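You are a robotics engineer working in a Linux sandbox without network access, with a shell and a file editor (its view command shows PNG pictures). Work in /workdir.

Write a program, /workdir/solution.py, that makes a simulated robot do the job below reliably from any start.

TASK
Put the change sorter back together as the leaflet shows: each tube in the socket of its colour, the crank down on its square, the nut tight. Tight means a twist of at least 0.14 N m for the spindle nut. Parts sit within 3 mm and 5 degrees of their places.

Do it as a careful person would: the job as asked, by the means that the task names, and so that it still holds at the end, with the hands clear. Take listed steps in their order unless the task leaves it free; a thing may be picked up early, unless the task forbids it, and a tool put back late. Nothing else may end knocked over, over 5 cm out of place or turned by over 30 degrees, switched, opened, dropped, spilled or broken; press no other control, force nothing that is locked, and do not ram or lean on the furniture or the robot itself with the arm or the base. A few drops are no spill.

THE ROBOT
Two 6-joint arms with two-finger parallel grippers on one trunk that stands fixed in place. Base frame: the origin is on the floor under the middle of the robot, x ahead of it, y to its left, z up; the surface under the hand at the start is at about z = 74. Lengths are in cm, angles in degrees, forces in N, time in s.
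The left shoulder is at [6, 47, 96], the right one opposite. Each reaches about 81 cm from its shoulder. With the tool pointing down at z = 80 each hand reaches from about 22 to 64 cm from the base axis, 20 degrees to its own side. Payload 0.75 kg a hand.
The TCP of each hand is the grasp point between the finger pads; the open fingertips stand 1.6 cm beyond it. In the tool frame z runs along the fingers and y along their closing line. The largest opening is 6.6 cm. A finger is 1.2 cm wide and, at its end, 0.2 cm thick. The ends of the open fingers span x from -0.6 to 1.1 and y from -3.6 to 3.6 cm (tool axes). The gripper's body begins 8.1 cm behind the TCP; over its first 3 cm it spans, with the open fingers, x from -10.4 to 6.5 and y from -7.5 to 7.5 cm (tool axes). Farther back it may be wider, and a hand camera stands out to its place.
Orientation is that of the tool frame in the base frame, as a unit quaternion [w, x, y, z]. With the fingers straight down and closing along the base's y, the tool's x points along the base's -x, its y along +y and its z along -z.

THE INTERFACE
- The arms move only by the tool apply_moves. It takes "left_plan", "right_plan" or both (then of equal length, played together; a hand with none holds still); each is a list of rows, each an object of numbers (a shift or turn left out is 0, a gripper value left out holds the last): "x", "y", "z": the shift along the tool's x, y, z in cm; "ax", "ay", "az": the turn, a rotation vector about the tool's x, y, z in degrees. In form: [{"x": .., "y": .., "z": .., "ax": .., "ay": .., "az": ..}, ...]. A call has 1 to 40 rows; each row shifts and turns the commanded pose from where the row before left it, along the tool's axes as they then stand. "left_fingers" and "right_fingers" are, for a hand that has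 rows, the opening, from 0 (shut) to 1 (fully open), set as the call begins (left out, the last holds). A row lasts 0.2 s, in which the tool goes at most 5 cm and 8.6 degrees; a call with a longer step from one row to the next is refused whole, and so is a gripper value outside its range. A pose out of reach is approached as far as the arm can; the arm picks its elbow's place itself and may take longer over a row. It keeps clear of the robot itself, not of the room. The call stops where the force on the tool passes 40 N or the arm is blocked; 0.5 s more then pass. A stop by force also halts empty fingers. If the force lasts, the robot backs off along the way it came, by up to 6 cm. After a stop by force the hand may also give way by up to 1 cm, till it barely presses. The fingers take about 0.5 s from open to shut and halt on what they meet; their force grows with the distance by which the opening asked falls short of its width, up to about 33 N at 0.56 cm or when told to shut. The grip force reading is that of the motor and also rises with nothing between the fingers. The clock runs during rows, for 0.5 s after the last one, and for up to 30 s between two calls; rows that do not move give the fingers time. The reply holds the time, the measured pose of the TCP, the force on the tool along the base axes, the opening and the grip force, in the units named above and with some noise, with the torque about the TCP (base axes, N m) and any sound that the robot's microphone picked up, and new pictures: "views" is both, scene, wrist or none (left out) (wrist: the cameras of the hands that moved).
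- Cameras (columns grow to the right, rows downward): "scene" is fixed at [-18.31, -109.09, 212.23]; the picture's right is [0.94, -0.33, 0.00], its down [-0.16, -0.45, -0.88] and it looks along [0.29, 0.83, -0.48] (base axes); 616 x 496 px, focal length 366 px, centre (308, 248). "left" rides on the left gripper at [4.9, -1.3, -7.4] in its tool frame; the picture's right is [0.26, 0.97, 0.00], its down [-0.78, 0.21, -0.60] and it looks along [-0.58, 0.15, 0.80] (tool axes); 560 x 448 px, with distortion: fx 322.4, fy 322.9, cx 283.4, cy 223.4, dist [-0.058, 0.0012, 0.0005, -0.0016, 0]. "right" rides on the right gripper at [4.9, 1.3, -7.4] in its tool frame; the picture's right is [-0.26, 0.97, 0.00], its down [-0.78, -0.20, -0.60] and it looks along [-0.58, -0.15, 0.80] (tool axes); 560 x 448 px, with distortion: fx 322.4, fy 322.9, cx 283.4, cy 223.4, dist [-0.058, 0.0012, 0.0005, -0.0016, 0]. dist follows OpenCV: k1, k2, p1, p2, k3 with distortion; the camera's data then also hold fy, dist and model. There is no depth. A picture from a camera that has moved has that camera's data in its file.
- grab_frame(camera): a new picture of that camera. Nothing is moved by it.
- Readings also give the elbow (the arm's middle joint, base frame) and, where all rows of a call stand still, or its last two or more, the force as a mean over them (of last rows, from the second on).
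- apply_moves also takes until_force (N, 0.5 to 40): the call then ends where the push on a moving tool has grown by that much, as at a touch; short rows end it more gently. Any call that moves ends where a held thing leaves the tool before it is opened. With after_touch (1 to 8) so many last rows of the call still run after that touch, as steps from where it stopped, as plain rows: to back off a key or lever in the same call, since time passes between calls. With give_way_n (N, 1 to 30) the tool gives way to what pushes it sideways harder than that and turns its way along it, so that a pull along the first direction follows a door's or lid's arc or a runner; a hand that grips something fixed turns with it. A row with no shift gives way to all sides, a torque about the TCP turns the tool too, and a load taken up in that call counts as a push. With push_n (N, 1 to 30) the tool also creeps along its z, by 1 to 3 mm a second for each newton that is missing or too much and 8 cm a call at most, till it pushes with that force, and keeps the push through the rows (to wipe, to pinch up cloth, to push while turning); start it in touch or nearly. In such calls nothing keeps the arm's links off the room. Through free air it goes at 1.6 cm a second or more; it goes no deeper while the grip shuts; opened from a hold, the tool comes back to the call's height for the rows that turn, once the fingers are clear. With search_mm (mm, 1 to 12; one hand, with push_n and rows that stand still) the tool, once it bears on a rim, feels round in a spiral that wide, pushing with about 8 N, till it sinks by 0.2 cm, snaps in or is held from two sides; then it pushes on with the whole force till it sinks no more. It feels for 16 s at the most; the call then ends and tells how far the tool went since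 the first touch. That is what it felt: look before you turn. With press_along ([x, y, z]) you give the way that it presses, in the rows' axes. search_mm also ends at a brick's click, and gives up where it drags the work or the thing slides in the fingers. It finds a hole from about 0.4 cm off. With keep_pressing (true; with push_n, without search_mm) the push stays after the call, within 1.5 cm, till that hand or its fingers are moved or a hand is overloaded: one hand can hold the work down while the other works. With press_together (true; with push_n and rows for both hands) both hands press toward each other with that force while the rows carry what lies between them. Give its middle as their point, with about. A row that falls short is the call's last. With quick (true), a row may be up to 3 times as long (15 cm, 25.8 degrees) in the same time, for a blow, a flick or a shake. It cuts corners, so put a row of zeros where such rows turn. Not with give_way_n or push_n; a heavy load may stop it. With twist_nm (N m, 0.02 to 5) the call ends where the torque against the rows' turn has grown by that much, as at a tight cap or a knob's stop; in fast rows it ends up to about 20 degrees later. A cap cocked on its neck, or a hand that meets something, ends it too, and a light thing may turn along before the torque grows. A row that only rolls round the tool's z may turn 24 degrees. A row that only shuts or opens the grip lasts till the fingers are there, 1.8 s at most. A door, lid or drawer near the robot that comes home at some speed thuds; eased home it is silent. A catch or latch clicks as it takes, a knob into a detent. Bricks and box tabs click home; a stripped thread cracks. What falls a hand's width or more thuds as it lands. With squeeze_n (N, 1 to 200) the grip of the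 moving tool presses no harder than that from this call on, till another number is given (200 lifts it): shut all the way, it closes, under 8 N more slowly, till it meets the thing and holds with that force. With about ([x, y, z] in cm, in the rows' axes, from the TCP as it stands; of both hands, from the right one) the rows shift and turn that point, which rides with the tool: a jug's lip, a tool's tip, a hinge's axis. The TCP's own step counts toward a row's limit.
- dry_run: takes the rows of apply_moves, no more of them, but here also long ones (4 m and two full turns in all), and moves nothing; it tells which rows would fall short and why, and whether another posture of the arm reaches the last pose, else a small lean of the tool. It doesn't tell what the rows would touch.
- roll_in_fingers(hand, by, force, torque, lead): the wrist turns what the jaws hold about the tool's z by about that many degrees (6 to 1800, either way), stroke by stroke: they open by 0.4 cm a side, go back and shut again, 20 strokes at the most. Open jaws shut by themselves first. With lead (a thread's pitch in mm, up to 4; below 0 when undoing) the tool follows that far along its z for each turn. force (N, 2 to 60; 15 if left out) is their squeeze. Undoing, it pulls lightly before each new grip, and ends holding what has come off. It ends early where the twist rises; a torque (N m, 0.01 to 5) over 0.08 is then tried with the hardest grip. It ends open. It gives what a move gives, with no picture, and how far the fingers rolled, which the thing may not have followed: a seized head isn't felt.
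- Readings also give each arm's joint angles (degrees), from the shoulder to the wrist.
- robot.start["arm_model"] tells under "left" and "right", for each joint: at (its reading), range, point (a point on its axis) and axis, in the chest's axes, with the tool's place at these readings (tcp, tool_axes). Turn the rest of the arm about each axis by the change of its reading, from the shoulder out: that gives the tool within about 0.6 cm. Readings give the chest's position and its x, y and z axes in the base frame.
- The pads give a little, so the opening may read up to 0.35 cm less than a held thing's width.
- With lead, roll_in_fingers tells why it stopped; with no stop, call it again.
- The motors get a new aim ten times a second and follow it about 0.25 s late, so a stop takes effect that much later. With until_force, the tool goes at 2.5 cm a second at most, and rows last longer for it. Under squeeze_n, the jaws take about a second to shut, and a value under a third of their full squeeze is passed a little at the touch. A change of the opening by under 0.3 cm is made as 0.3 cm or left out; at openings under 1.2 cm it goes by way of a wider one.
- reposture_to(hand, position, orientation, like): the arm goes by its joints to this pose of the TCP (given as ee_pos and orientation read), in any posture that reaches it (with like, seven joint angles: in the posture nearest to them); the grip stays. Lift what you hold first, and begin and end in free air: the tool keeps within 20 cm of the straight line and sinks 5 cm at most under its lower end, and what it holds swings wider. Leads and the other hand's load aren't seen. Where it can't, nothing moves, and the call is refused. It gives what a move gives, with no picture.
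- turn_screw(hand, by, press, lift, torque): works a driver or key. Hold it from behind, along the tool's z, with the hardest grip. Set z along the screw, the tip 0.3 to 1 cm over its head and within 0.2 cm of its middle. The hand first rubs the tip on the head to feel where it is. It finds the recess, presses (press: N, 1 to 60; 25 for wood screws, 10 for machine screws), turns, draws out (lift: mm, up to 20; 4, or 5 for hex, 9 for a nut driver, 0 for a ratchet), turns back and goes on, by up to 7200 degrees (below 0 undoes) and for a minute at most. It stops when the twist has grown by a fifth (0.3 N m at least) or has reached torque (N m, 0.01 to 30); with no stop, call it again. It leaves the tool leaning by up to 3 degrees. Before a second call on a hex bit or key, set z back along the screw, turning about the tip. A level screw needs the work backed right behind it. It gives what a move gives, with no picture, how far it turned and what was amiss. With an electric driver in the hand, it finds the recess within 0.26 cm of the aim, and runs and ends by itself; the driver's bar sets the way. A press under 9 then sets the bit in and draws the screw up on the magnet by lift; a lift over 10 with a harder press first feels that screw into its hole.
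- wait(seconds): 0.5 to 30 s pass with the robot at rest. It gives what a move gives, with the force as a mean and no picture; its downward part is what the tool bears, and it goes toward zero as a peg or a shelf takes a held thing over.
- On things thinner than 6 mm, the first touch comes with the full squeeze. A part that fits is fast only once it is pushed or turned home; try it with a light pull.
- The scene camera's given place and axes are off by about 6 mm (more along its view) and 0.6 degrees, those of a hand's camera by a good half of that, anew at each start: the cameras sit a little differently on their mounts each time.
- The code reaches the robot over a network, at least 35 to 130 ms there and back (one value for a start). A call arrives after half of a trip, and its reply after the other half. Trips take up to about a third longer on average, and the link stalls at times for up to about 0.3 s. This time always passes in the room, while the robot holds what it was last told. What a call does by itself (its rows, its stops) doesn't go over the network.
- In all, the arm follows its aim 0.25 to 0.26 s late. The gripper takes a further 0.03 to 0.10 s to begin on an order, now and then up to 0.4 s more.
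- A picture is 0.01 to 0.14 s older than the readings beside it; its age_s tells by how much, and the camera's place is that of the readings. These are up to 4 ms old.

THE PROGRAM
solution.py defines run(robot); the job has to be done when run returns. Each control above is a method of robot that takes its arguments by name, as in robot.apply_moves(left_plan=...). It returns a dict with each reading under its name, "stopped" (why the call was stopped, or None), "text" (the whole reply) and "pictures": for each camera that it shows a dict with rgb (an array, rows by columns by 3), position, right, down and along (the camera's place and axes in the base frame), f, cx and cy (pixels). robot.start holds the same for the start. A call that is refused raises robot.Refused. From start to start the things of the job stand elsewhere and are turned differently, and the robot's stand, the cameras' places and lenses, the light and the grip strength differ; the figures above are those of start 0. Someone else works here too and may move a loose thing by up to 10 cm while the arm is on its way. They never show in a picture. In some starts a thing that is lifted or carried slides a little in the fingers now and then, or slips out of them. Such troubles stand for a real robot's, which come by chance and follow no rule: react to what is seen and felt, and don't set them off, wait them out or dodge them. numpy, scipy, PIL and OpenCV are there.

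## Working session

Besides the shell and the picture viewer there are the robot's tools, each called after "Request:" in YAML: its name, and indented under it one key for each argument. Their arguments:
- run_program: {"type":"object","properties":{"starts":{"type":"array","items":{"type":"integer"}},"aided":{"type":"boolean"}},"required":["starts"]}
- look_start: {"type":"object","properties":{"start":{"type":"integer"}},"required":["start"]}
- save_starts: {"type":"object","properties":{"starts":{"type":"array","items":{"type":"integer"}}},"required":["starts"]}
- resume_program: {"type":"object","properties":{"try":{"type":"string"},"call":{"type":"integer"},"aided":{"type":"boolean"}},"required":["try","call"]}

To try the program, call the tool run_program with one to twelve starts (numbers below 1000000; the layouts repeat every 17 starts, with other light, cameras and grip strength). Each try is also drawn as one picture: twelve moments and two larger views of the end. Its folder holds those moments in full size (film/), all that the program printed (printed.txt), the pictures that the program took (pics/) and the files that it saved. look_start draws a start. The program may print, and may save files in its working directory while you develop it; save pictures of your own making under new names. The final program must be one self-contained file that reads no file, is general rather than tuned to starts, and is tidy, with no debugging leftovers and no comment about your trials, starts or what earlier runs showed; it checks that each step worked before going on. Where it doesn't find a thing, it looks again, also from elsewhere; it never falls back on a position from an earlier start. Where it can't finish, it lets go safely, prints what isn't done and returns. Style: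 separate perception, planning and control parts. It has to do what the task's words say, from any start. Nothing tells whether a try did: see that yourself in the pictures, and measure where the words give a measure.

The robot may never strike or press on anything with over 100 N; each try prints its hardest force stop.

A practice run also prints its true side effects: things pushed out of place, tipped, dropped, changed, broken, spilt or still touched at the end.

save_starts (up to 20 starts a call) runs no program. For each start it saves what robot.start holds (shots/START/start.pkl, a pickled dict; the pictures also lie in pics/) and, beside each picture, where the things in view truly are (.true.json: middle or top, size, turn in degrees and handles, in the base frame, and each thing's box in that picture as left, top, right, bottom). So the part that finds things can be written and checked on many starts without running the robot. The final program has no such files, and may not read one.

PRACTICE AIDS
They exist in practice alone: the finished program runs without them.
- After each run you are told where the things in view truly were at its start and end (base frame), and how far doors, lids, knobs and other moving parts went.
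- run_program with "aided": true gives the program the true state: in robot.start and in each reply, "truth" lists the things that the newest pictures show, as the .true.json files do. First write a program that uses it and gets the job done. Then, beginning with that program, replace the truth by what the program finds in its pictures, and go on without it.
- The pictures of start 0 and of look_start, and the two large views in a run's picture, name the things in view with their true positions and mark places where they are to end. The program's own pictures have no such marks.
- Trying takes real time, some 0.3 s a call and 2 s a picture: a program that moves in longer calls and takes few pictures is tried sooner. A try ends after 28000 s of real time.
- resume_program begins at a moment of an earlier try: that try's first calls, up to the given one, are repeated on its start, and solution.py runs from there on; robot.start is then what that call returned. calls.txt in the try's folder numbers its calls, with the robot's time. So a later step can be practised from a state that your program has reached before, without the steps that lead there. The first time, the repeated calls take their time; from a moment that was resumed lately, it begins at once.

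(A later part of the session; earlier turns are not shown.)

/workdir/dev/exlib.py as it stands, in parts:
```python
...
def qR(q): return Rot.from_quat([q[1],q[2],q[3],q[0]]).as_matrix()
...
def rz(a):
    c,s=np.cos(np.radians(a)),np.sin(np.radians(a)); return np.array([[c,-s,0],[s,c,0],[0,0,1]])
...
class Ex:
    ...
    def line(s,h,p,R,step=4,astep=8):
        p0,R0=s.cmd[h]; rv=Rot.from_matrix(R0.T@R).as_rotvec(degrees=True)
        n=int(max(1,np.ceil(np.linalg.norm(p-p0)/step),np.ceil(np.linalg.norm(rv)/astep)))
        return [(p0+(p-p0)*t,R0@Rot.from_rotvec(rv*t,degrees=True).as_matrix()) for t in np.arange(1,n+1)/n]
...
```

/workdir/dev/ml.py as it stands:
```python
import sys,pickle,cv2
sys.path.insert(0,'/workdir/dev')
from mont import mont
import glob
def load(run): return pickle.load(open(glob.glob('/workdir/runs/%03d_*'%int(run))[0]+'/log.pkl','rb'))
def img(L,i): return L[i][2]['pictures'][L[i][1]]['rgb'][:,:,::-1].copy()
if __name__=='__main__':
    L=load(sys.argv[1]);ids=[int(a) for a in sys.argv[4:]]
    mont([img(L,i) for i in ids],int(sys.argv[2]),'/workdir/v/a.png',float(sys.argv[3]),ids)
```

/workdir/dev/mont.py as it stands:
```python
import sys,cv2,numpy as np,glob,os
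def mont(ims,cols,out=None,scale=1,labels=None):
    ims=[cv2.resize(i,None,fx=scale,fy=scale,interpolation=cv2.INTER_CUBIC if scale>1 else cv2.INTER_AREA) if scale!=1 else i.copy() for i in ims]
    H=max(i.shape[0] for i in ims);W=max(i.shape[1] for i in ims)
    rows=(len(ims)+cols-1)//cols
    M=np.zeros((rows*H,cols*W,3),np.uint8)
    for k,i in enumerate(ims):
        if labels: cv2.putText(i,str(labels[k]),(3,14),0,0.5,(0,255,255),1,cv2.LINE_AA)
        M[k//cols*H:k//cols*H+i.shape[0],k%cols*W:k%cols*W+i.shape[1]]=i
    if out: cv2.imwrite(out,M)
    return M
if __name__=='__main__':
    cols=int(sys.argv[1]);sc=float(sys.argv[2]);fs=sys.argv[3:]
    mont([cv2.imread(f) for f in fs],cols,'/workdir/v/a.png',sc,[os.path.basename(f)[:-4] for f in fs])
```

View /workdir/v/a.png

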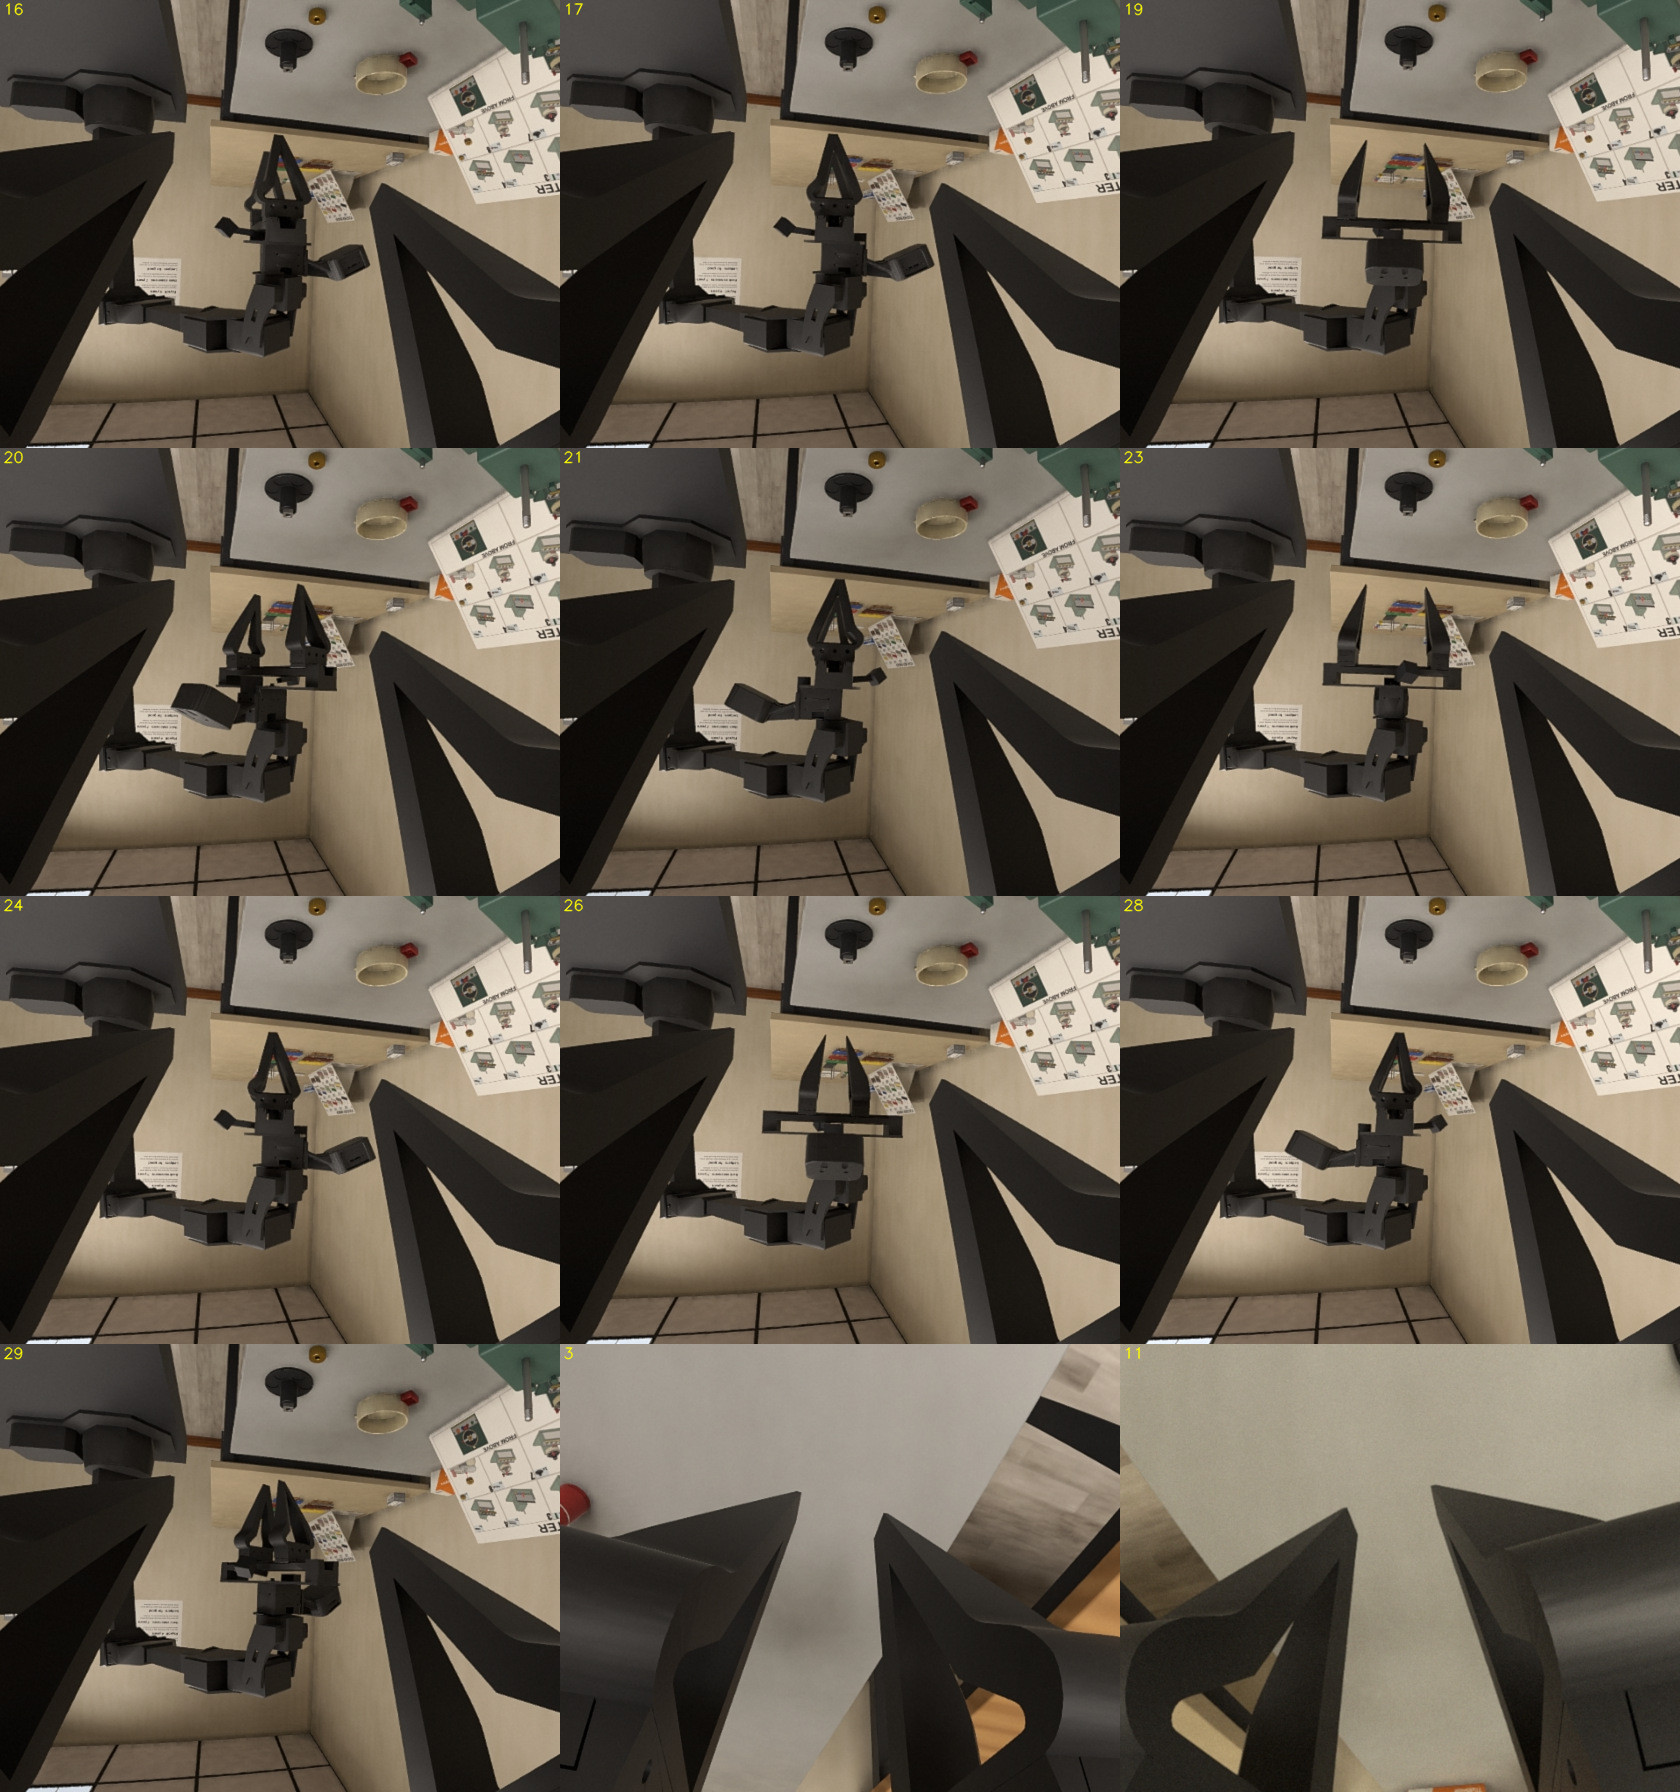

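```bash
cd /workdir; cat > dev/camu.py <<'EOF'
import numpy as np,cv2
class Cam:
    def __init__(s,p):
        s.R=np.c_[p['right'],p['down'],p['along']];u,_,vt=np.linalg.svd(s.R);s.R=u@vt;s.t=np.array(p['position'],float)
        s.K=np.array([[p['f'],0,p['cx']],[0,p.get('fy',p['f']),p['cy']],[0,0,1.]]);s.d=np.array(p.get('dist',np.zeros(5)),float)
        s.bgr=p['rgb'][:,:,::-1].copy()
    def projc(s,X): return cv2.projectPoints(np.asarray(X,float).reshape(-1,3),np.zeros(3),np.zeros(3),s.K,s.d)[0].reshape(-1,2)
    def proj(s,X): return s.projc((np.asarray(X,float).reshape(-1,3)-s.t)@s.R)
    def rayc(s,uv):
        n=cv2.undistortPoints(np.asarray(uv,float).reshape(-1,1,2),s.K,s.d).reshape(-1,2);return np.c_[n,np.ones(len(n))]
def cam(L,i): return Cam(L[i][2]['pictures'][L[i][1]])
EOF
python3 - <<'EOF'
import sys;sys.path.insert(0,'dev')
from ml import *;from camu import *;from exlib import *
L=load(6)
out=[]
for i,ax in ((24,0),(28,0),(19,1),(23,1)):
    c=cam(L,i);r=L[i][3];p=np.array(r['right_ee_pos']);R=qR(r['right_orientation'])
    s=20;u,v=np.meshgrid(np.arange(-14*s,14*s)/s,np.arange(-30*s,6*s)/s)
    X=np.zeros(u.shape+(3,));X[...,ax]=u;X[...,2]=v
    uv=c.proj(X.reshape(-1,3)@R.T+p).reshape(u.shape+(2,)).astype(np.float32)
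    im=cv2.remap(c.bgr,uv[...,0],uv[...,1],cv2.INTER_CUBIC);im=(255*(im/255.)**0.6).astype(np.uint8)
    for k in range(-14,14,2): cv2.line(im,((k+14)*s,0),((k+14)*s,36*s),(0,200,0) if k else (0,0,255),1);cv2.putText(im,str(k),((k+14)*s,12),0,0.4,(0,0,255))
    for k in range(-30,6,2): cv2.line(im,(0,(k+30)*s),(28*s,(k+30)*s),(0,200,0) if k else (0,0,255),1);cv2.putText(im,str(k),(0,(k+30)*s),0,0.4,(0,0,255))
    out.append(im);print(np.linalg.norm(c.t-p),R.T@(c.t-p))
mont(out,2,'v/a.png')
EOF
```

```text
37.079937971900655 [ 0.3  36.02 -8.8 ]
37.1131351410791 [ -0.41 -36.02  -8.93]
37.23705815447832 [-36.18   0.56  -8.8 ]
37.13292205038543 [36.07  0.02 -8.83]
```

View /workdir/v/a.png

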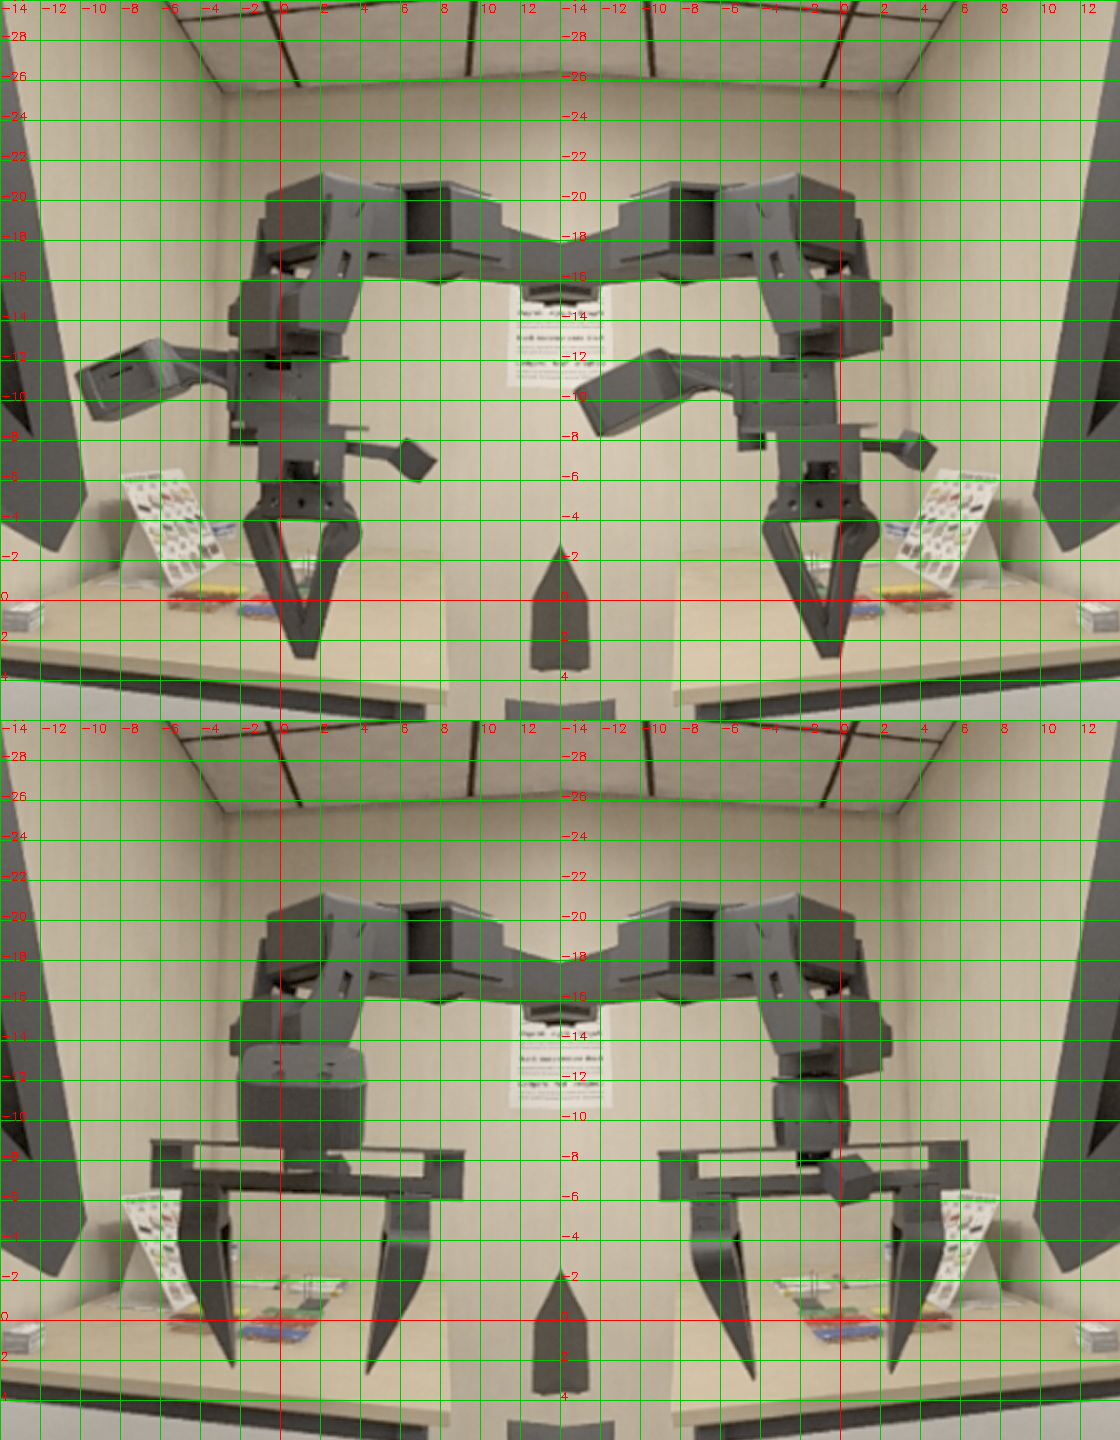

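```bash
cd /workdir
cat > dev/trk.py <<'EOF'
import numpy as np, cv2
from scipy.spatial.transform import Rotation as Rot
def T_(R=None,p=None):
    T=np.eye(4)
    if R is not None: T[:3,:3]=R
    if p is not None: T[:3,3]=p
    return T
def inv(T): return T_(T[:3,:3].T,-T[:3,:3].T@T[:3,3])
def app(T,X): return X@T[:3,:3].T+T[:3,3]
def expT(d): return T_(cv2.Rodrigues(np.asarray(d[3:],float))[0],d[:3])
def logT(T): return np.r_[T[:3,3],Rot.from_matrix(T[:3,:3]).as_rotvec()]
def unit(v): return v/np.maximum(np.linalg.norm(v,axis=-1,keepdims=True),1e-9)
class Shape:
    def __init__(s,step=0.3):
        s.step=step;s.boxes=[];s.rings=[];s.E=[];s.sides=[]
    def edge(s,P,T,N1,N2,b,col,tag=0):
        n=len(P);s.E.append(np.c_[P,np.broadcast_to(T,(n,3)),np.broadcast_to(N1,(n,3)),np.broadcast_to(N2,(n,3)),np.full(n,b),np.full(n,col),np.full(n,tag)])
    def frac(s,L,end=0.1):
        n=max(1,int(L/s.step+0.637));return (np.arange(n)+0.5)/n
    def box(s,x,y,z,col,b=0.0,solid=True):
        lim=np.sort(np.array([x,y,z],float),axis=1);I=np.eye(3)
        if solid: s.boxes.append(np.r_[lim[:,0],lim[:,1],b])
        for a in range(3):
            u,v=(a+1)%3,(a+2)%3;L=lim[a,1]-lim[a,0];t=s.frac(L)
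            if L<0.35: continue
            for i in (0,1):
                for j in (0,1):
                    P=np.zeros((len(t),3));P[:,a]=lim[a,0]+b+t*(L-2*b);P[:,u]=lim[u,i];P[:,v]=lim[v,j]
                    s.edge(P,I[a],I[u]*(2*i-1),I[v]*(2*j-1),b,col)
    def circle(s,c,r,z,up,out,col,b=0.0):
        n=max(14,int(2*np.pi*r/s.step+0.637));a=(np.arange(n)+0.5)/n*2*np.pi
        d=np.c_[np.cos(a),np.sin(a),np.zeros(n)]
        s.edge(np.r_[c,z]+r*d,np.cross([0,0,1],d),[0,0,up],d*out,b,col)
    def ring(s,c,ri,ro,z,col,b=0.0):
        s.rings.append(np.r_[c,z,ri,ro,b]);t=s.frac(z[1]-z[0])
        for zz,up in zip(z,(-1,1)):
            s.circle(c,ro,zz,up,1,col,b)
            if ri>0: s.circle(c,ri,zz,up,-1,col,0)
        s.sides.append(np.c_[np.tile(c,(len(t),1)),z[0]+b+t*(z[1]-z[0]-2*b),np.full(len(t),ro),np.full(len(t),col)])
    def done(s):
        s.E=np.vstack(s.E);s.boxes=np.array(s.boxes).reshape(-1,7);s.rings=np.array(s.rings).reshape(-1,7)
        s.sides=np.vstack(s.sides) if s.sides else np.zeros((0,5))
        return s
    def contour(s,eye):
        E=s.E;P,T,N1,N2,b=E[:,:3],E[:,3:6],E[:,6:9],E[:,9:12],E[:,12:13]
        v=unit(eye-P);f1=(N1*v).sum(1);f2=(N2*v).sum(1);sil=(f1>0)!=(f2>0);vis=(f1>0)|(f2>0)
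        m=unit(N1+N2);d=unit(np.cross(T,v));d*=np.sign((d*m).sum(1))[:,None]
        Q=P-b*(N1+N2)+b*np.where(sil[:,None],d,m);col=E[:,13]
        out=[(Q,T,d,sil,vis,col,m,b[:,0])]
        if len(s.sides):
            S=s.sides;w=eye[:2]-S[:,:2];D=np.linalg.norm(w,axis=1);ok=D>S[:,3]*1.2;al=np.arccos(np.clip(S[:,3]/np.maximum(D,1e-6),0,1));a0=np.arctan2(w[:,1],w[:,0])
            for sg in (1,-1):
                d=np.c_[np.cos(a0+sg*al),np.sin(a0+sg*al),np.zeros(len(S))]
                out.append((S[:,:3]+d*S[:,3:4],np.tile([0,0,1.],(len(S),1)),d,np.ones(len(S),bool),ok,S[:,4],d,np.zeros(len(S))))
        return [np.concatenate(x) for x in zip(*out)]
    def hidden(s,P,eye,shrink=0.0):
        D=eye-P;D=np.where(np.abs(D)<1e-9,1e-9,D);hid=np.zeros(len(P),bool)
        for B in s.boxes:
            e=0.3*B[6]+shrink
            a=(B[:3]+e-P)/D;b=(B[3:6]-e-P)/D
            hid|=np.maximum(np.minimum(a,b).max(1),0)<np.minimum(np.maximum(a,b).min(1),1)
        A=(D[:,:2]**2).sum(1)
        for cx,cy,z0,z1,ri,ro,bv in s.rings:
            e=0.3*bv+shrink
            o=P[:,:2]-[cx,cy];B=(o*D[:,:2]).sum(1);C=(o*o).sum(1);disc=B*B-A*(C-(ro-shrink)**2);q=np.sqrt(np.maximum(disc,0))
            a=(z0+e-P[:,2])/D[:,2];b=(z1-e-P[:,2])/D[:,2]
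            t0=np.maximum(np.maximum(np.minimum(a,b),(-B-q)/A),0);t1=np.minimum(np.minimum(np.maximum(a,b),(-B+q)/A),1)
            far=np.maximum(A*t0*t0+2*B*t0,A*t1*t1+2*B*t1)+C
            hid|=(disc>0)&(t0<t1)&(far>(ri+shrink)**2)
        return hid
class Pic:
    def __init__(s,p):
        R=np.c_[p['right'],p['down'],p['along']];u,_,vt=np.linalg.svd(R);s.read=T_(u@vt,p['position'])
        s.f=np.array([p['f'],p.get('fy',p['f'])]);s.c=np.array([p['cx'],p['cy']]);s.d=np.array(p.get('dist',np.zeros(5)),float)
        s.rgb=p['rgb'];s.h,s.w=s.rgb.shape[:2]
        s.img=cv2.GaussianBlur(s.rgb.astype(np.float32),(0,0),0.6);s.mask=np.zeros((s.h,s.w),bool)
    def project(s,X):
        z=np.maximum(X[:,2:3],0.3);n=X[:,:2]/z;x,y=n.T;r=np.minimum(x*x+y*y,2.5);k1,k2,p1,p2,k3=s.d
        g=1+r*(k1+r*(k2+r*k3))
        return np.c_[x*g+2*p1*x*y+p2*(r+2*x*x),y*g+p1*(r+2*y*y)+2*p2*x*y]*s.f+s.c
    def rays(s,uv):
        K=np.array([[s.f[0],0,s.c[0]],[0,s.f[1],s.c[1]],[0,0,1]])
        n=cv2.undistortPoints(np.asarray(uv,float).reshape(-1,1,2),K,s.d).reshape(-1,2);return np.c_[n,np.ones(len(n))]
    def sample(s,im,uv): return cv2.remap(im,uv[...,0].astype(np.float32),uv[...,1].astype(np.float32),cv2.INTER_LINEAR,borderMode=cv2.BORDER_REPLICATE)
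def visible(shape,pic,T,others=()):
    """T: camera from part."""
    eye=inv(T)[:3,3];Q,Tn,d,sil,vis,col,m,b=shape.contour(eye)
    X=app(T,Q);uv=pic.project(X)
    vis=vis&(X[:,2]>2)&(uv>3).all(1)&(uv<[pic.w-4,pic.h-4]).all(1)
    i=np.flatnonzero(vis);i=i[~pic.mask[uv[i,1].astype(int),uv[i,0].astype(int)]]
    i=i[~shape.hidden(Q[i]+(0.04+0.3*b[i,None])*m[i],eye)]
    for sh,To in others:
        i=i[~sh.hidden(app(inv(To),X[i]),inv(To)[:3,3],0.02)]
    t=pic.project(app(T,Q[i]+0.01*Tn[i]))-uv[i];fore=np.linalg.norm(t,axis=1)/0.01*X[i,2]/pic.f[0]
    t=unit(t);n=np.c_[-t[:,1],t[:,0]]
    n*=np.sign(((pic.project(app(T,Q[i]+0.01*d[i]))-uv[i])*n).sum(1))[:,None]
    k=fore>0.25
    return dict(i=i[k],Q=Q[i[k]],uv=uv[i[k]],n=n[k],sil=sil[i[k]],col=col[i[k]].astype(int),b=b[i[k]])
def profiles(pic,V,R):
    s=np.arange(-R-1,R+1.01,0.5);n=V['n'];t=np.c_[-n[:,1],n[:,0]]
    uv=V['uv'][:,None]+s[None,:,None]*n[:,None]
    C=sum(pic.sample(pic.img,uv+k*t[:,None]) for k in (-1.2,0,1.2))/3
    G=np.linalg.norm(C[:,2:]-C[:,:-2],axis=2)[:,1:-1];lvl=C.mean(2)[:,2:-2]
    peak=np.zeros(G.shape,bool);peak[:,1:-1]=(G[:,1:-1]>=G[:,:-2])&(G[:,1:-1]>G[:,2:])
    off=np.zeros(G.shape);off[:,1:-1]=0.25*(G[:,:-2]-G[:,2:])/np.minimum(G[:,:-2]-2*G[:,1:-1]+G[:,2:],-1e-6)
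    S=s[2:-2]+np.clip(off,-0.3,0.3)
    g=G/(2.5+0.05*lvl);W=np.where(peak,g*g/(g*g+2.0),0)
    return S,W
def jac(pic,T,Q,n):
    """d(normal offset)/d(right perturbation of T)"""
    X=app(T,Q);uv=pic.project(X)
    g=np.stack([((pic.project(X+1e-3*T[:3,k])-uv)*n).sum(1)/1e-3 for k in range(3)],1)
    return np.c_[g,np.cross(Q,g)]
def fit(shape,pic,T,info=None,T0=None,ranges=(12,6,3),others=()):
    T0=T if T0 is None else T0;info=np.eye(6)*1e-3 if info is None else info
    for R in ranges:
        V=visible(shape,pic,T,others)
        if len(V['i'])<8: return T,None
        S,W=profiles(pic,V,R);J=jac(pic,T,V['Q'],V['n']);w0=np.where(V['sil'],1,0.4)
        e0=logT(inv(T0)@T);d=np.zeros(6);rows=np.arange(len(J))
        for sg in R*np.array([0.6,0.45,0.33,0.25,0.2]):
            sg=max(sg,0.6)
            for _ in range(2):
                r=S-(J@d)[:,None];sc=W/(1+(r/sg)**2);k=sc.argmax(1);r=r[rows,k]
                w=w0*W[rows,k]/(1+(r/sg)**2)**2/max(1,sg*sg)
                H=(J*w[:,None]).T@J;d=d+np.linalg.solve(H+info,(J*w[:,None]).T@r-info@(e0+d))
        T=T@expT(d)
    V.update(r=r,w=w,H=H,meas=V['uv']+V['n']*S[rows,k][:,None],score=(w0*W[rows,k]/(1+r*r)).sum()/w0.sum())
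    return T,V
def draw(pic,items,scale=2,crop=None):
    im=cv2.resize(pic.rgb[:,:,::-1],None,fx=scale,fy=scale,interpolation=cv2.INTER_CUBIC);im=(255*(im/255.)**0.7).astype(np.uint8);U=[]
    for k,(sh,T) in enumerate(items):
        V=visible(sh,pic,T,[x for j,x in enumerate(items) if j!=k]);U.append(V['uv'])
        for p,sl in zip(V['uv'],V['sil']): cv2.circle(im,tuple(np.round(((p+0.5)*scale-0.5)*16).astype(int)),12,(0,255,255) if sl else (255,0,255),-1,cv2.LINE_AA,4)
    if crop:
        U=np.vstack(U);c=((U.min(0)+U.max(0))/2*scale).astype(int);x0=np.clip(c[0]-crop//2,0,im.shape[1]-crop);y0=np.clip(c[1]-crop//2,0,im.shape[0]-crop);im=im[y0:y0+crop,x0:x0+crop]
    return im
EOF
cat > dev/ba.py <<'EOF'
from trk import *
from scipy.ndimage import binary_opening
def darkmask(pic):
    g=pic.img.max(2);sat=g-pic.img.min(2);m=((g<75)&(sat<12)).astype(np.uint8)
    m=cv2.morphologyEx(m,cv2.MORPH_OPEN,np.ones((7,7),np.uint8))
    return m
def ba(make,dims,free,pics,Ts,iters=4,R=(5,3),prior=0.3,fix=None):
    for it in range(iters):
        sh=make(**dims);shp={k:make(**{**dims,k:dims[k]+1e-4}) for k in free}
        Hs=np.zeros((len(free),)*2);gs=np.zeros(len(free));keep=[];sc=[]
        for j,pic in enumerate(pics):
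            Ts[j],V=fit(sh,pic,Ts[j],ranges=R,info=np.diag([1,1,1,100,100,100.])*0.3)
            if V is None: continue
            sc.append(V['score'])
            T=Ts[j];eye=inv(T)[:3,3];Q=sh.contour(eye)[0][V['i']];uv=pic.project(app(T,Q));r=((V['meas']-uv)*V['n']).sum(1)
            Jd=np.stack([((pic.project(app(T,shp[k].contour(eye)[0][V['i']]))-uv)*V['n']).sum(1)/1e-4 for k in free],1);Jd[np.abs(Jd)>300]=0
            Jp=jac(pic,T,Q,V['n']);w=V['w'][:,None];A=(Jp*w).T@Jp+np.diag([1,1,1,100,100,100.])*0.03;B=(Jp*w).T@Jd
            Hs+=(Jd*w).T@Jd-B.T@np.linalg.solve(A,B);gs+=(Jd*w).T@r-B.T@np.linalg.solve(A,(Jp*w).T@r)
        C=np.linalg.inv(Hs+np.eye(len(free))/prior**2);d=C@gs
        for k,x in zip(free,d): dims[k]+=x
        print(it,'score',np.mean(sc).round(3),'max step',np.abs(d).max().round(3))
    print(', '.join('%s=%.3f'%(k,dims[k]) for k in free));print('sd',np.sqrt(np.diag(C)).round(3));print(np.round(sc,2))
    return dims
EOF
cat > dev/b1.py <<'EOF'
import sys;sys.path.insert(0,'dev')
from ml import *;from exlib import rz;from ba import *
from scipy.optimize import least_squares
L=load(4);W=T_(rz(-173),[40.4,-5.1,74])
# rectify two views onto horizontal planes to read the first guesses
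out=[]
for i,z in ((12,2.5),(31,2.5),(12,11),(31,11)):
    pic=Pic(L[i][2]['pictures'][L[i][1]]);T=inv(pic.read)@W
    s=25;u,v=np.meshgrid(np.arange(-13*s,13*s)/s,-np.arange(-13*s,13*s)/s)
    uv=pic.project(app(T,np.c_[u.ravel(),v.ravel(),np.full(u.size,z)])).reshape(u.shape+(2,))
    im=pic.sample(pic.rgb[:,:,::-1].copy(),uv);im=(255*(im/255.)**0.6).astype(np.uint8)
    for k in range(-12,13,2):
        cv2.line(im,((k+13)*s,0),((k+13)*s,26*s),(200,200,0) if k else (0,0,255),1);cv2.putText(im,str(k),((k+13)*s,12),0,0.4,(0,0,255))
        cv2.line(im,(0,(13-k)*s),(26*s,(13-k)*s),(200,200,0) if k else (0,0,255),1);cv2.putText(im,str(k),(0,(13-k)*s),0,0.4,(0,0,255))
    out.append(im);print(inv(T)[:3,3])
mont(out,2,'v/a.png')
EOF
python3 dev/b1.py
```

```text
[ 0.68 -0.08 36.31]
[ 0.98 -0.13 35.82]
[ 0.68 -0.08 36.31]
[ 0.98 -0.13 35.82]
```

View /workdir/v/a.png

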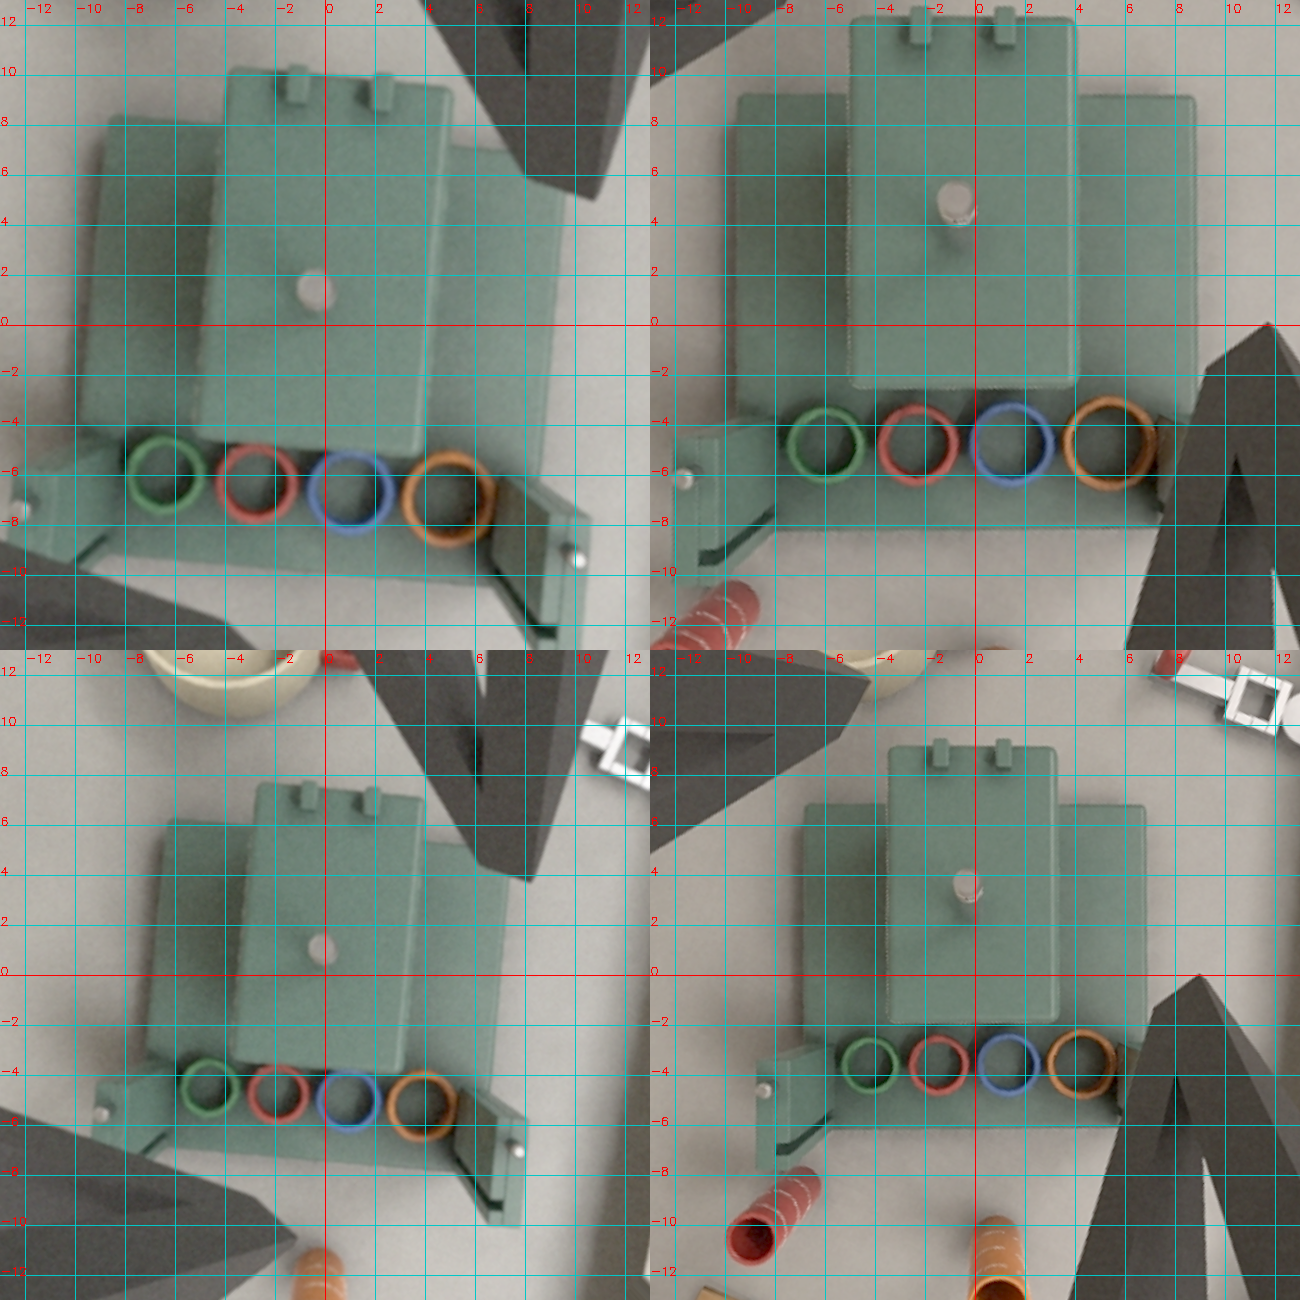

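```bash
cd /workdir; cat > dev/bmodel.py <<'EOF'
from trk import *
BD=dict(px=9.5,py=9.0,ph=1.6,pb=0.2,tx=3.5,ty0=-2.5,ty1=8.8,th=11.2,tb=0.2,sy=3.0,sr=0.4,sh=19.0,lx0=0.95,lx1=1.55,ly0=7.8,ly1=9.0,lh=12.0,
 ky=-5.4,kx0=-5.7,kx1=-1.9,kx2=1.9,kx3=5.7,kh=2.6,ri0=1.25,ri1=1.3,ri2=1.4,ri3=1.55,ro0=1.55,ro1=1.6,ro2=1.7,ro3=1.85,
 ox0=7.7,ox1=9.2,oy0=-8.8,oy1=-4.2,oh=9.4,gy0=-8.3,gy1=-7.7,gx=8.4,nx=8.45,ny=-5.4,nr=0.25,nh=10.2,ob=0.08)
def base(**d):
    g=type('D',(),d);s=Shape(0.35)
    s.box((-g.px,g.px),(-g.py,g.py),(0,g.ph),0,g.pb)
    s.box((-g.tx,g.tx),(g.ty0,g.ty1),(g.ph-0.5,g.th),0,g.tb)
    s.ring((0,g.sy),0,g.sr,(g.th-0.3,g.sh),1)
    for k in range(4): s.ring((d['kx%d'%k],g.ky),d['ri%d'%k],d['ro%d'%k],(g.ph,g.kh),2+k)
    for m in (-1,1):
        s.box((m*g.lx0,m*g.lx1),(g.ly0,g.ly1),(g.th-0.3,g.lh),0,0.08)
        s.box((m*g.ox0,m*g.gx),(g.gy1,g.oy1),(g.ph-0.3,g.oh),0,g.ob)
        s.box((m*g.ox0,m*g.gx),(g.oy0,g.gy0),(g.ph-0.3,g.oh),0,g.ob)
        s.box((m*g.gx,m*g.ox1),(g.oy0,g.oy1),(g.ph-0.3,g.oh),0,g.ob)
        s.ring((m*g.nx,g.ny),0,g.nr,(g.oh-0.2,g.nh),1)
    return s.done()
EOF
cat > dev/b2.py <<'EOF'
import sys;sys.path.insert(0,'dev')
from ml import *;from exlib import rz;from ba import *;from bmodel import *
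import pickle
from scipy.optimize import minimize
L=load(4);W=T_(rz(-173),[40.4,-5.1,74])
pics=[Pic(l[2]['pictures'][l[1]]) for l in L]
for h in ('left','right'):
    st=np.stack([p.img.max(2) for p,l in zip(pics,L) if l[1]==h]);m=cv2.dilate((np.percentile(st,90,axis=0)<85).astype(np.uint8),np.ones((9,9)))>0
    for p,l in zip(pics,L):
        if l[1]==h: p.mask=m
sh=base(**BD);Ts=[]
for pic in pics:
    T0=inv(pic.read)@W;best=(-1,None);rng=np.random.default_rng(0)
    for k in range(14):
        d=np.r_[rng.normal(0,0.8,2)*(k>0),0,0,0,rng.normal(0,0.06)*(k>0)]
        T,V=fit(sh,pic,T0@expT(d),np.diag([2,2,2,1500,1500,300.]),T0,ranges=(20,10,5,3))
        if V and V['score']>best[0]: best=(V['score'],T)
    Ts.append(best[1]);print(round(best[0],2),end=' ')
D=dict(BD);free=[k for k in D if k not in('px',)]
D=ba(base,D,free,pics,Ts,iters=6,R=(6,3))
pickle.dump((D,Ts,[p.mask for p in pics]),open('dev/base_fit.pkl','wb'))
sh=base(**D)
mont([draw(pics[i],[(sh,Ts[i])],2.5,760) for i in (2,12,21,25)],2,'v/a.png')
EOF
time python3 dev/b2.py
```

```text
0.48 0.51 0.51 0.53 0.49 0.54 0.46 0.51 0.56 0.51 0.51 0.5 0.55 0.42 0.3 0.49 0.51 0.47 0.46 0.57 0.62 0.58 0.52 0.55 0.56 0.52 0.56 0.62 0.55 0.55 0.51 0.59 0.53 0.56 0.56 0.51 0.56 0.58 0 score 0.527 max step 0.043
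1 score 0.551 max step 0.046
2 score 0.571 max step 0.046
3 score 0.587 max step 0.042
4 score 0.598 max step 0.035
5 score 0.608 max step 0.036
py=8.981, ph=1.692, pb=0.300, tx=3.425, ty0=-2.587, ty1=8.584, th=11.434, tb=0.351, sy=2.801, sr=0.386, sh=19.088, lx0=0.904, lx1=1.513, ly0=7.608, ly1=8.803, lh=12.160, ky=-5.329, kx0=-5.607, kx1=-1.991, kx2=1.739, kx3=5.643, kh=2.721, ri0=1.194, ri1=1.250, ri2=1.369, ri3=1.523, ro0=1.497, ro1=1.561, ro2=1.668, ro3=1.823, ox0=7.755, ox1=9.150, oy0=-8.819, oy1=-4.219, oh=9.466, gy0=-8.184, gy1=-7.680, gx=8.317, nx=8.423, ny=-5.375, nr=0.220, nh=10.299, ob=0.028
sd [0.01 0.02 0.02 0.01 0.01 0.01 0.02 0.03 0.02 0.01 0.03 0.01 0.01 0.03 0.03 0.03 0.01 0.01 0.01 0.01 0.01 0.02 0.01 0.01 0.01 0.01 0.01 0.01 0.01 0.01 0.01 0.01 0.01 0.01 0.02 0.01 0.01 0.01 0.01
 0.01 0.01 0.02 0.01]
[0.54 0.57 0.57 0.58 0.55 0.6  0.57 0.58 0.63 0.61 0.58 0.58 0.64 0.54 0.38 0.57 0.62 0.58 0.55 0.66 0.71 0.69 0.64 0.64 0.64 0.61 0.64 0.7  0.62 0.63 0.61 0.69 0.62 0.7  0.62 0.6  0.6  0.66]
real	0m32.329s
user	0m41.383s
sys	0m0.391s
```

View /workdir/v/a.png

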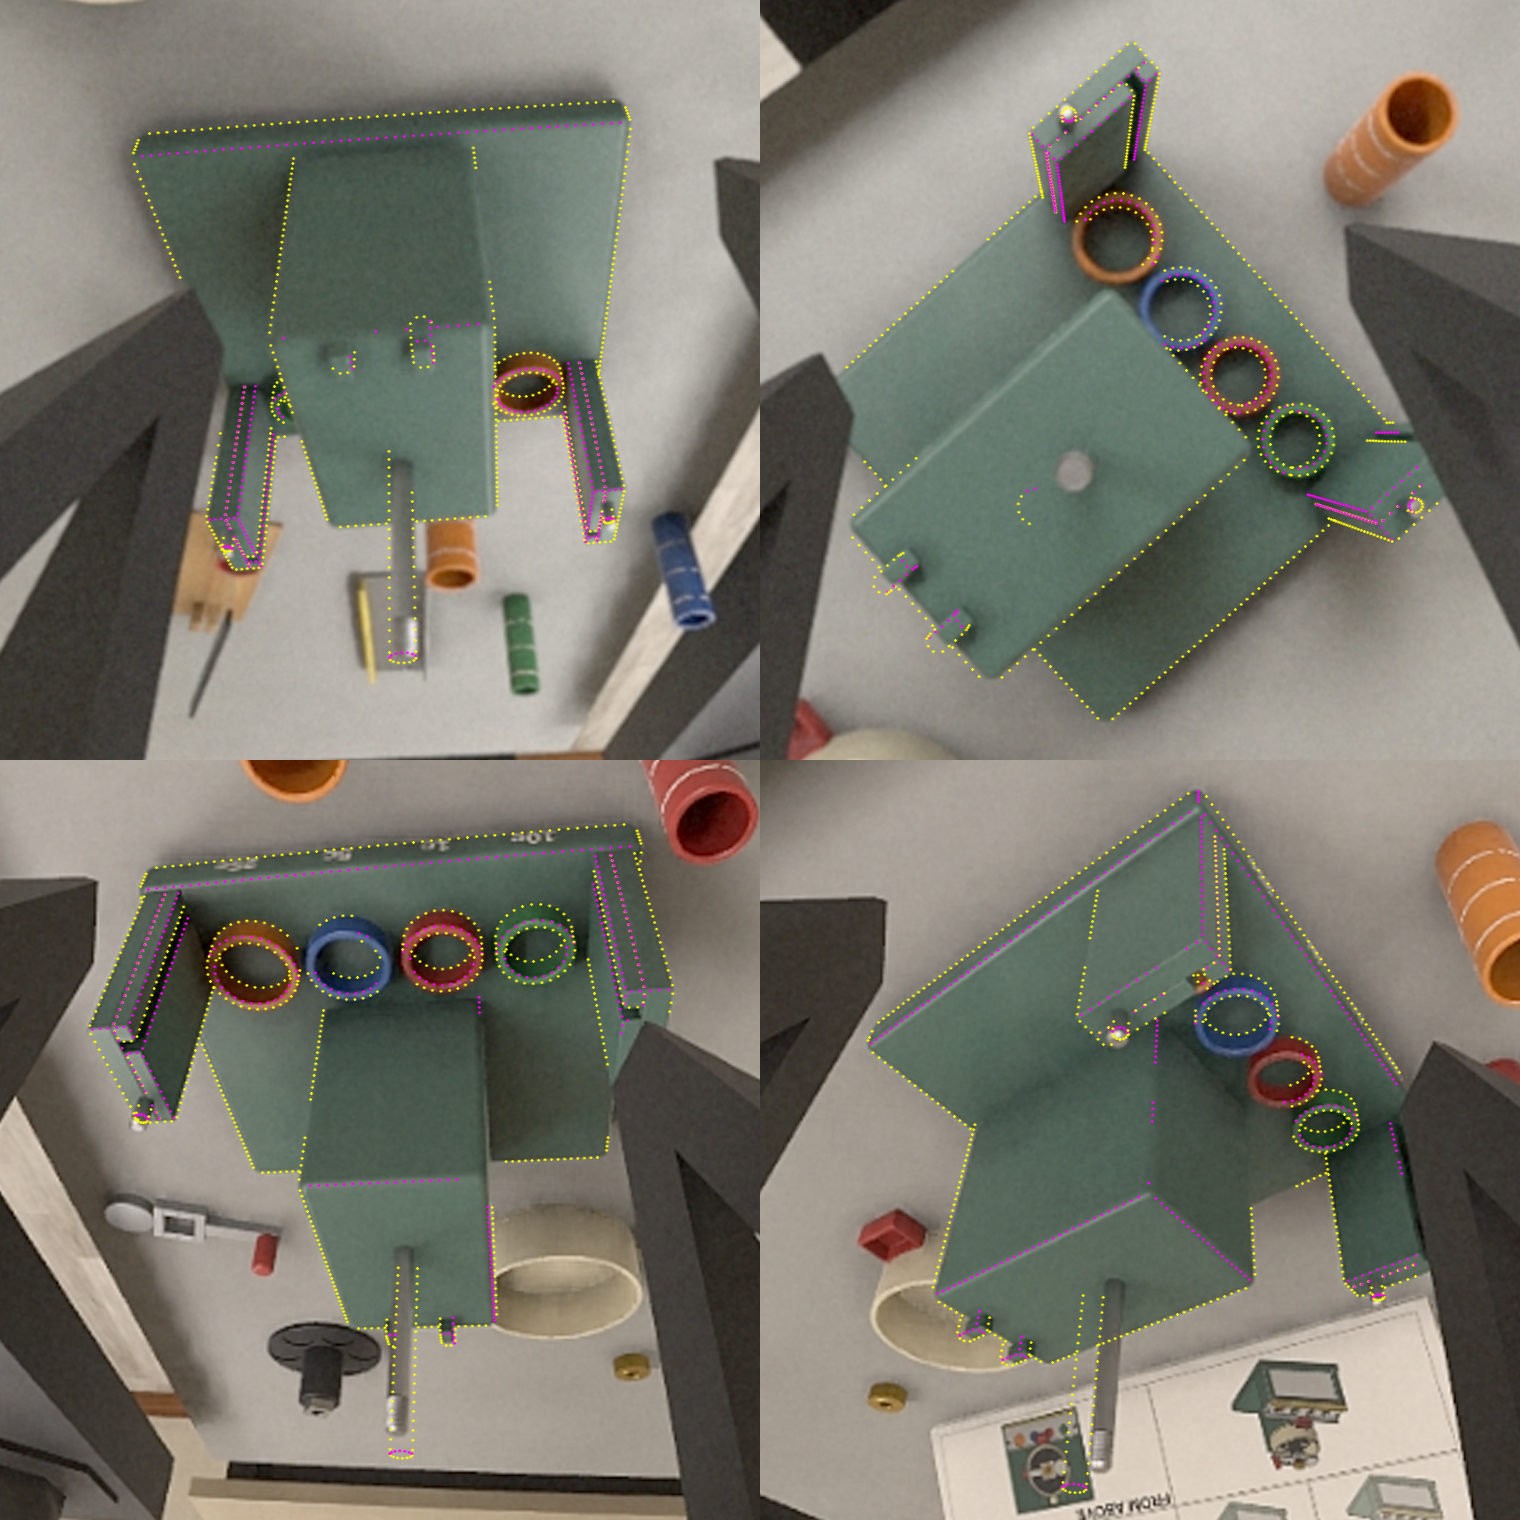

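```bash
cd /workdir; python3 - <<'EOF'
import sys;sys.path.insert(0,'dev')
from ml import *;import numpy as np
L=load(6);out=[]
for i in (0,2,3,5):
    im=cv2.resize(img(L,i),None,fx=1.6,fy=1.6,interpolation=cv2.INTER_CUBIC);im=(255*np.clip(im/160.,0,1)**0.7).astype(np.uint8)
    for k in range(0,560,50):
        for j in range(0,448,50): cv2.circle(im,(int(k*1.6),int(j*1.6)),1,(0,0,255),-1)
        cv2.putText(im,str(k),(int(k*1.6),12),0,0.4,(0,0,255));cv2.putText(im,str(k),(0,int(k*1.6)),0,0.4,(0,0,255))
    out.append(im)
mont(out,2,'v/a.png')
EOF
```

```text
(no output)
```

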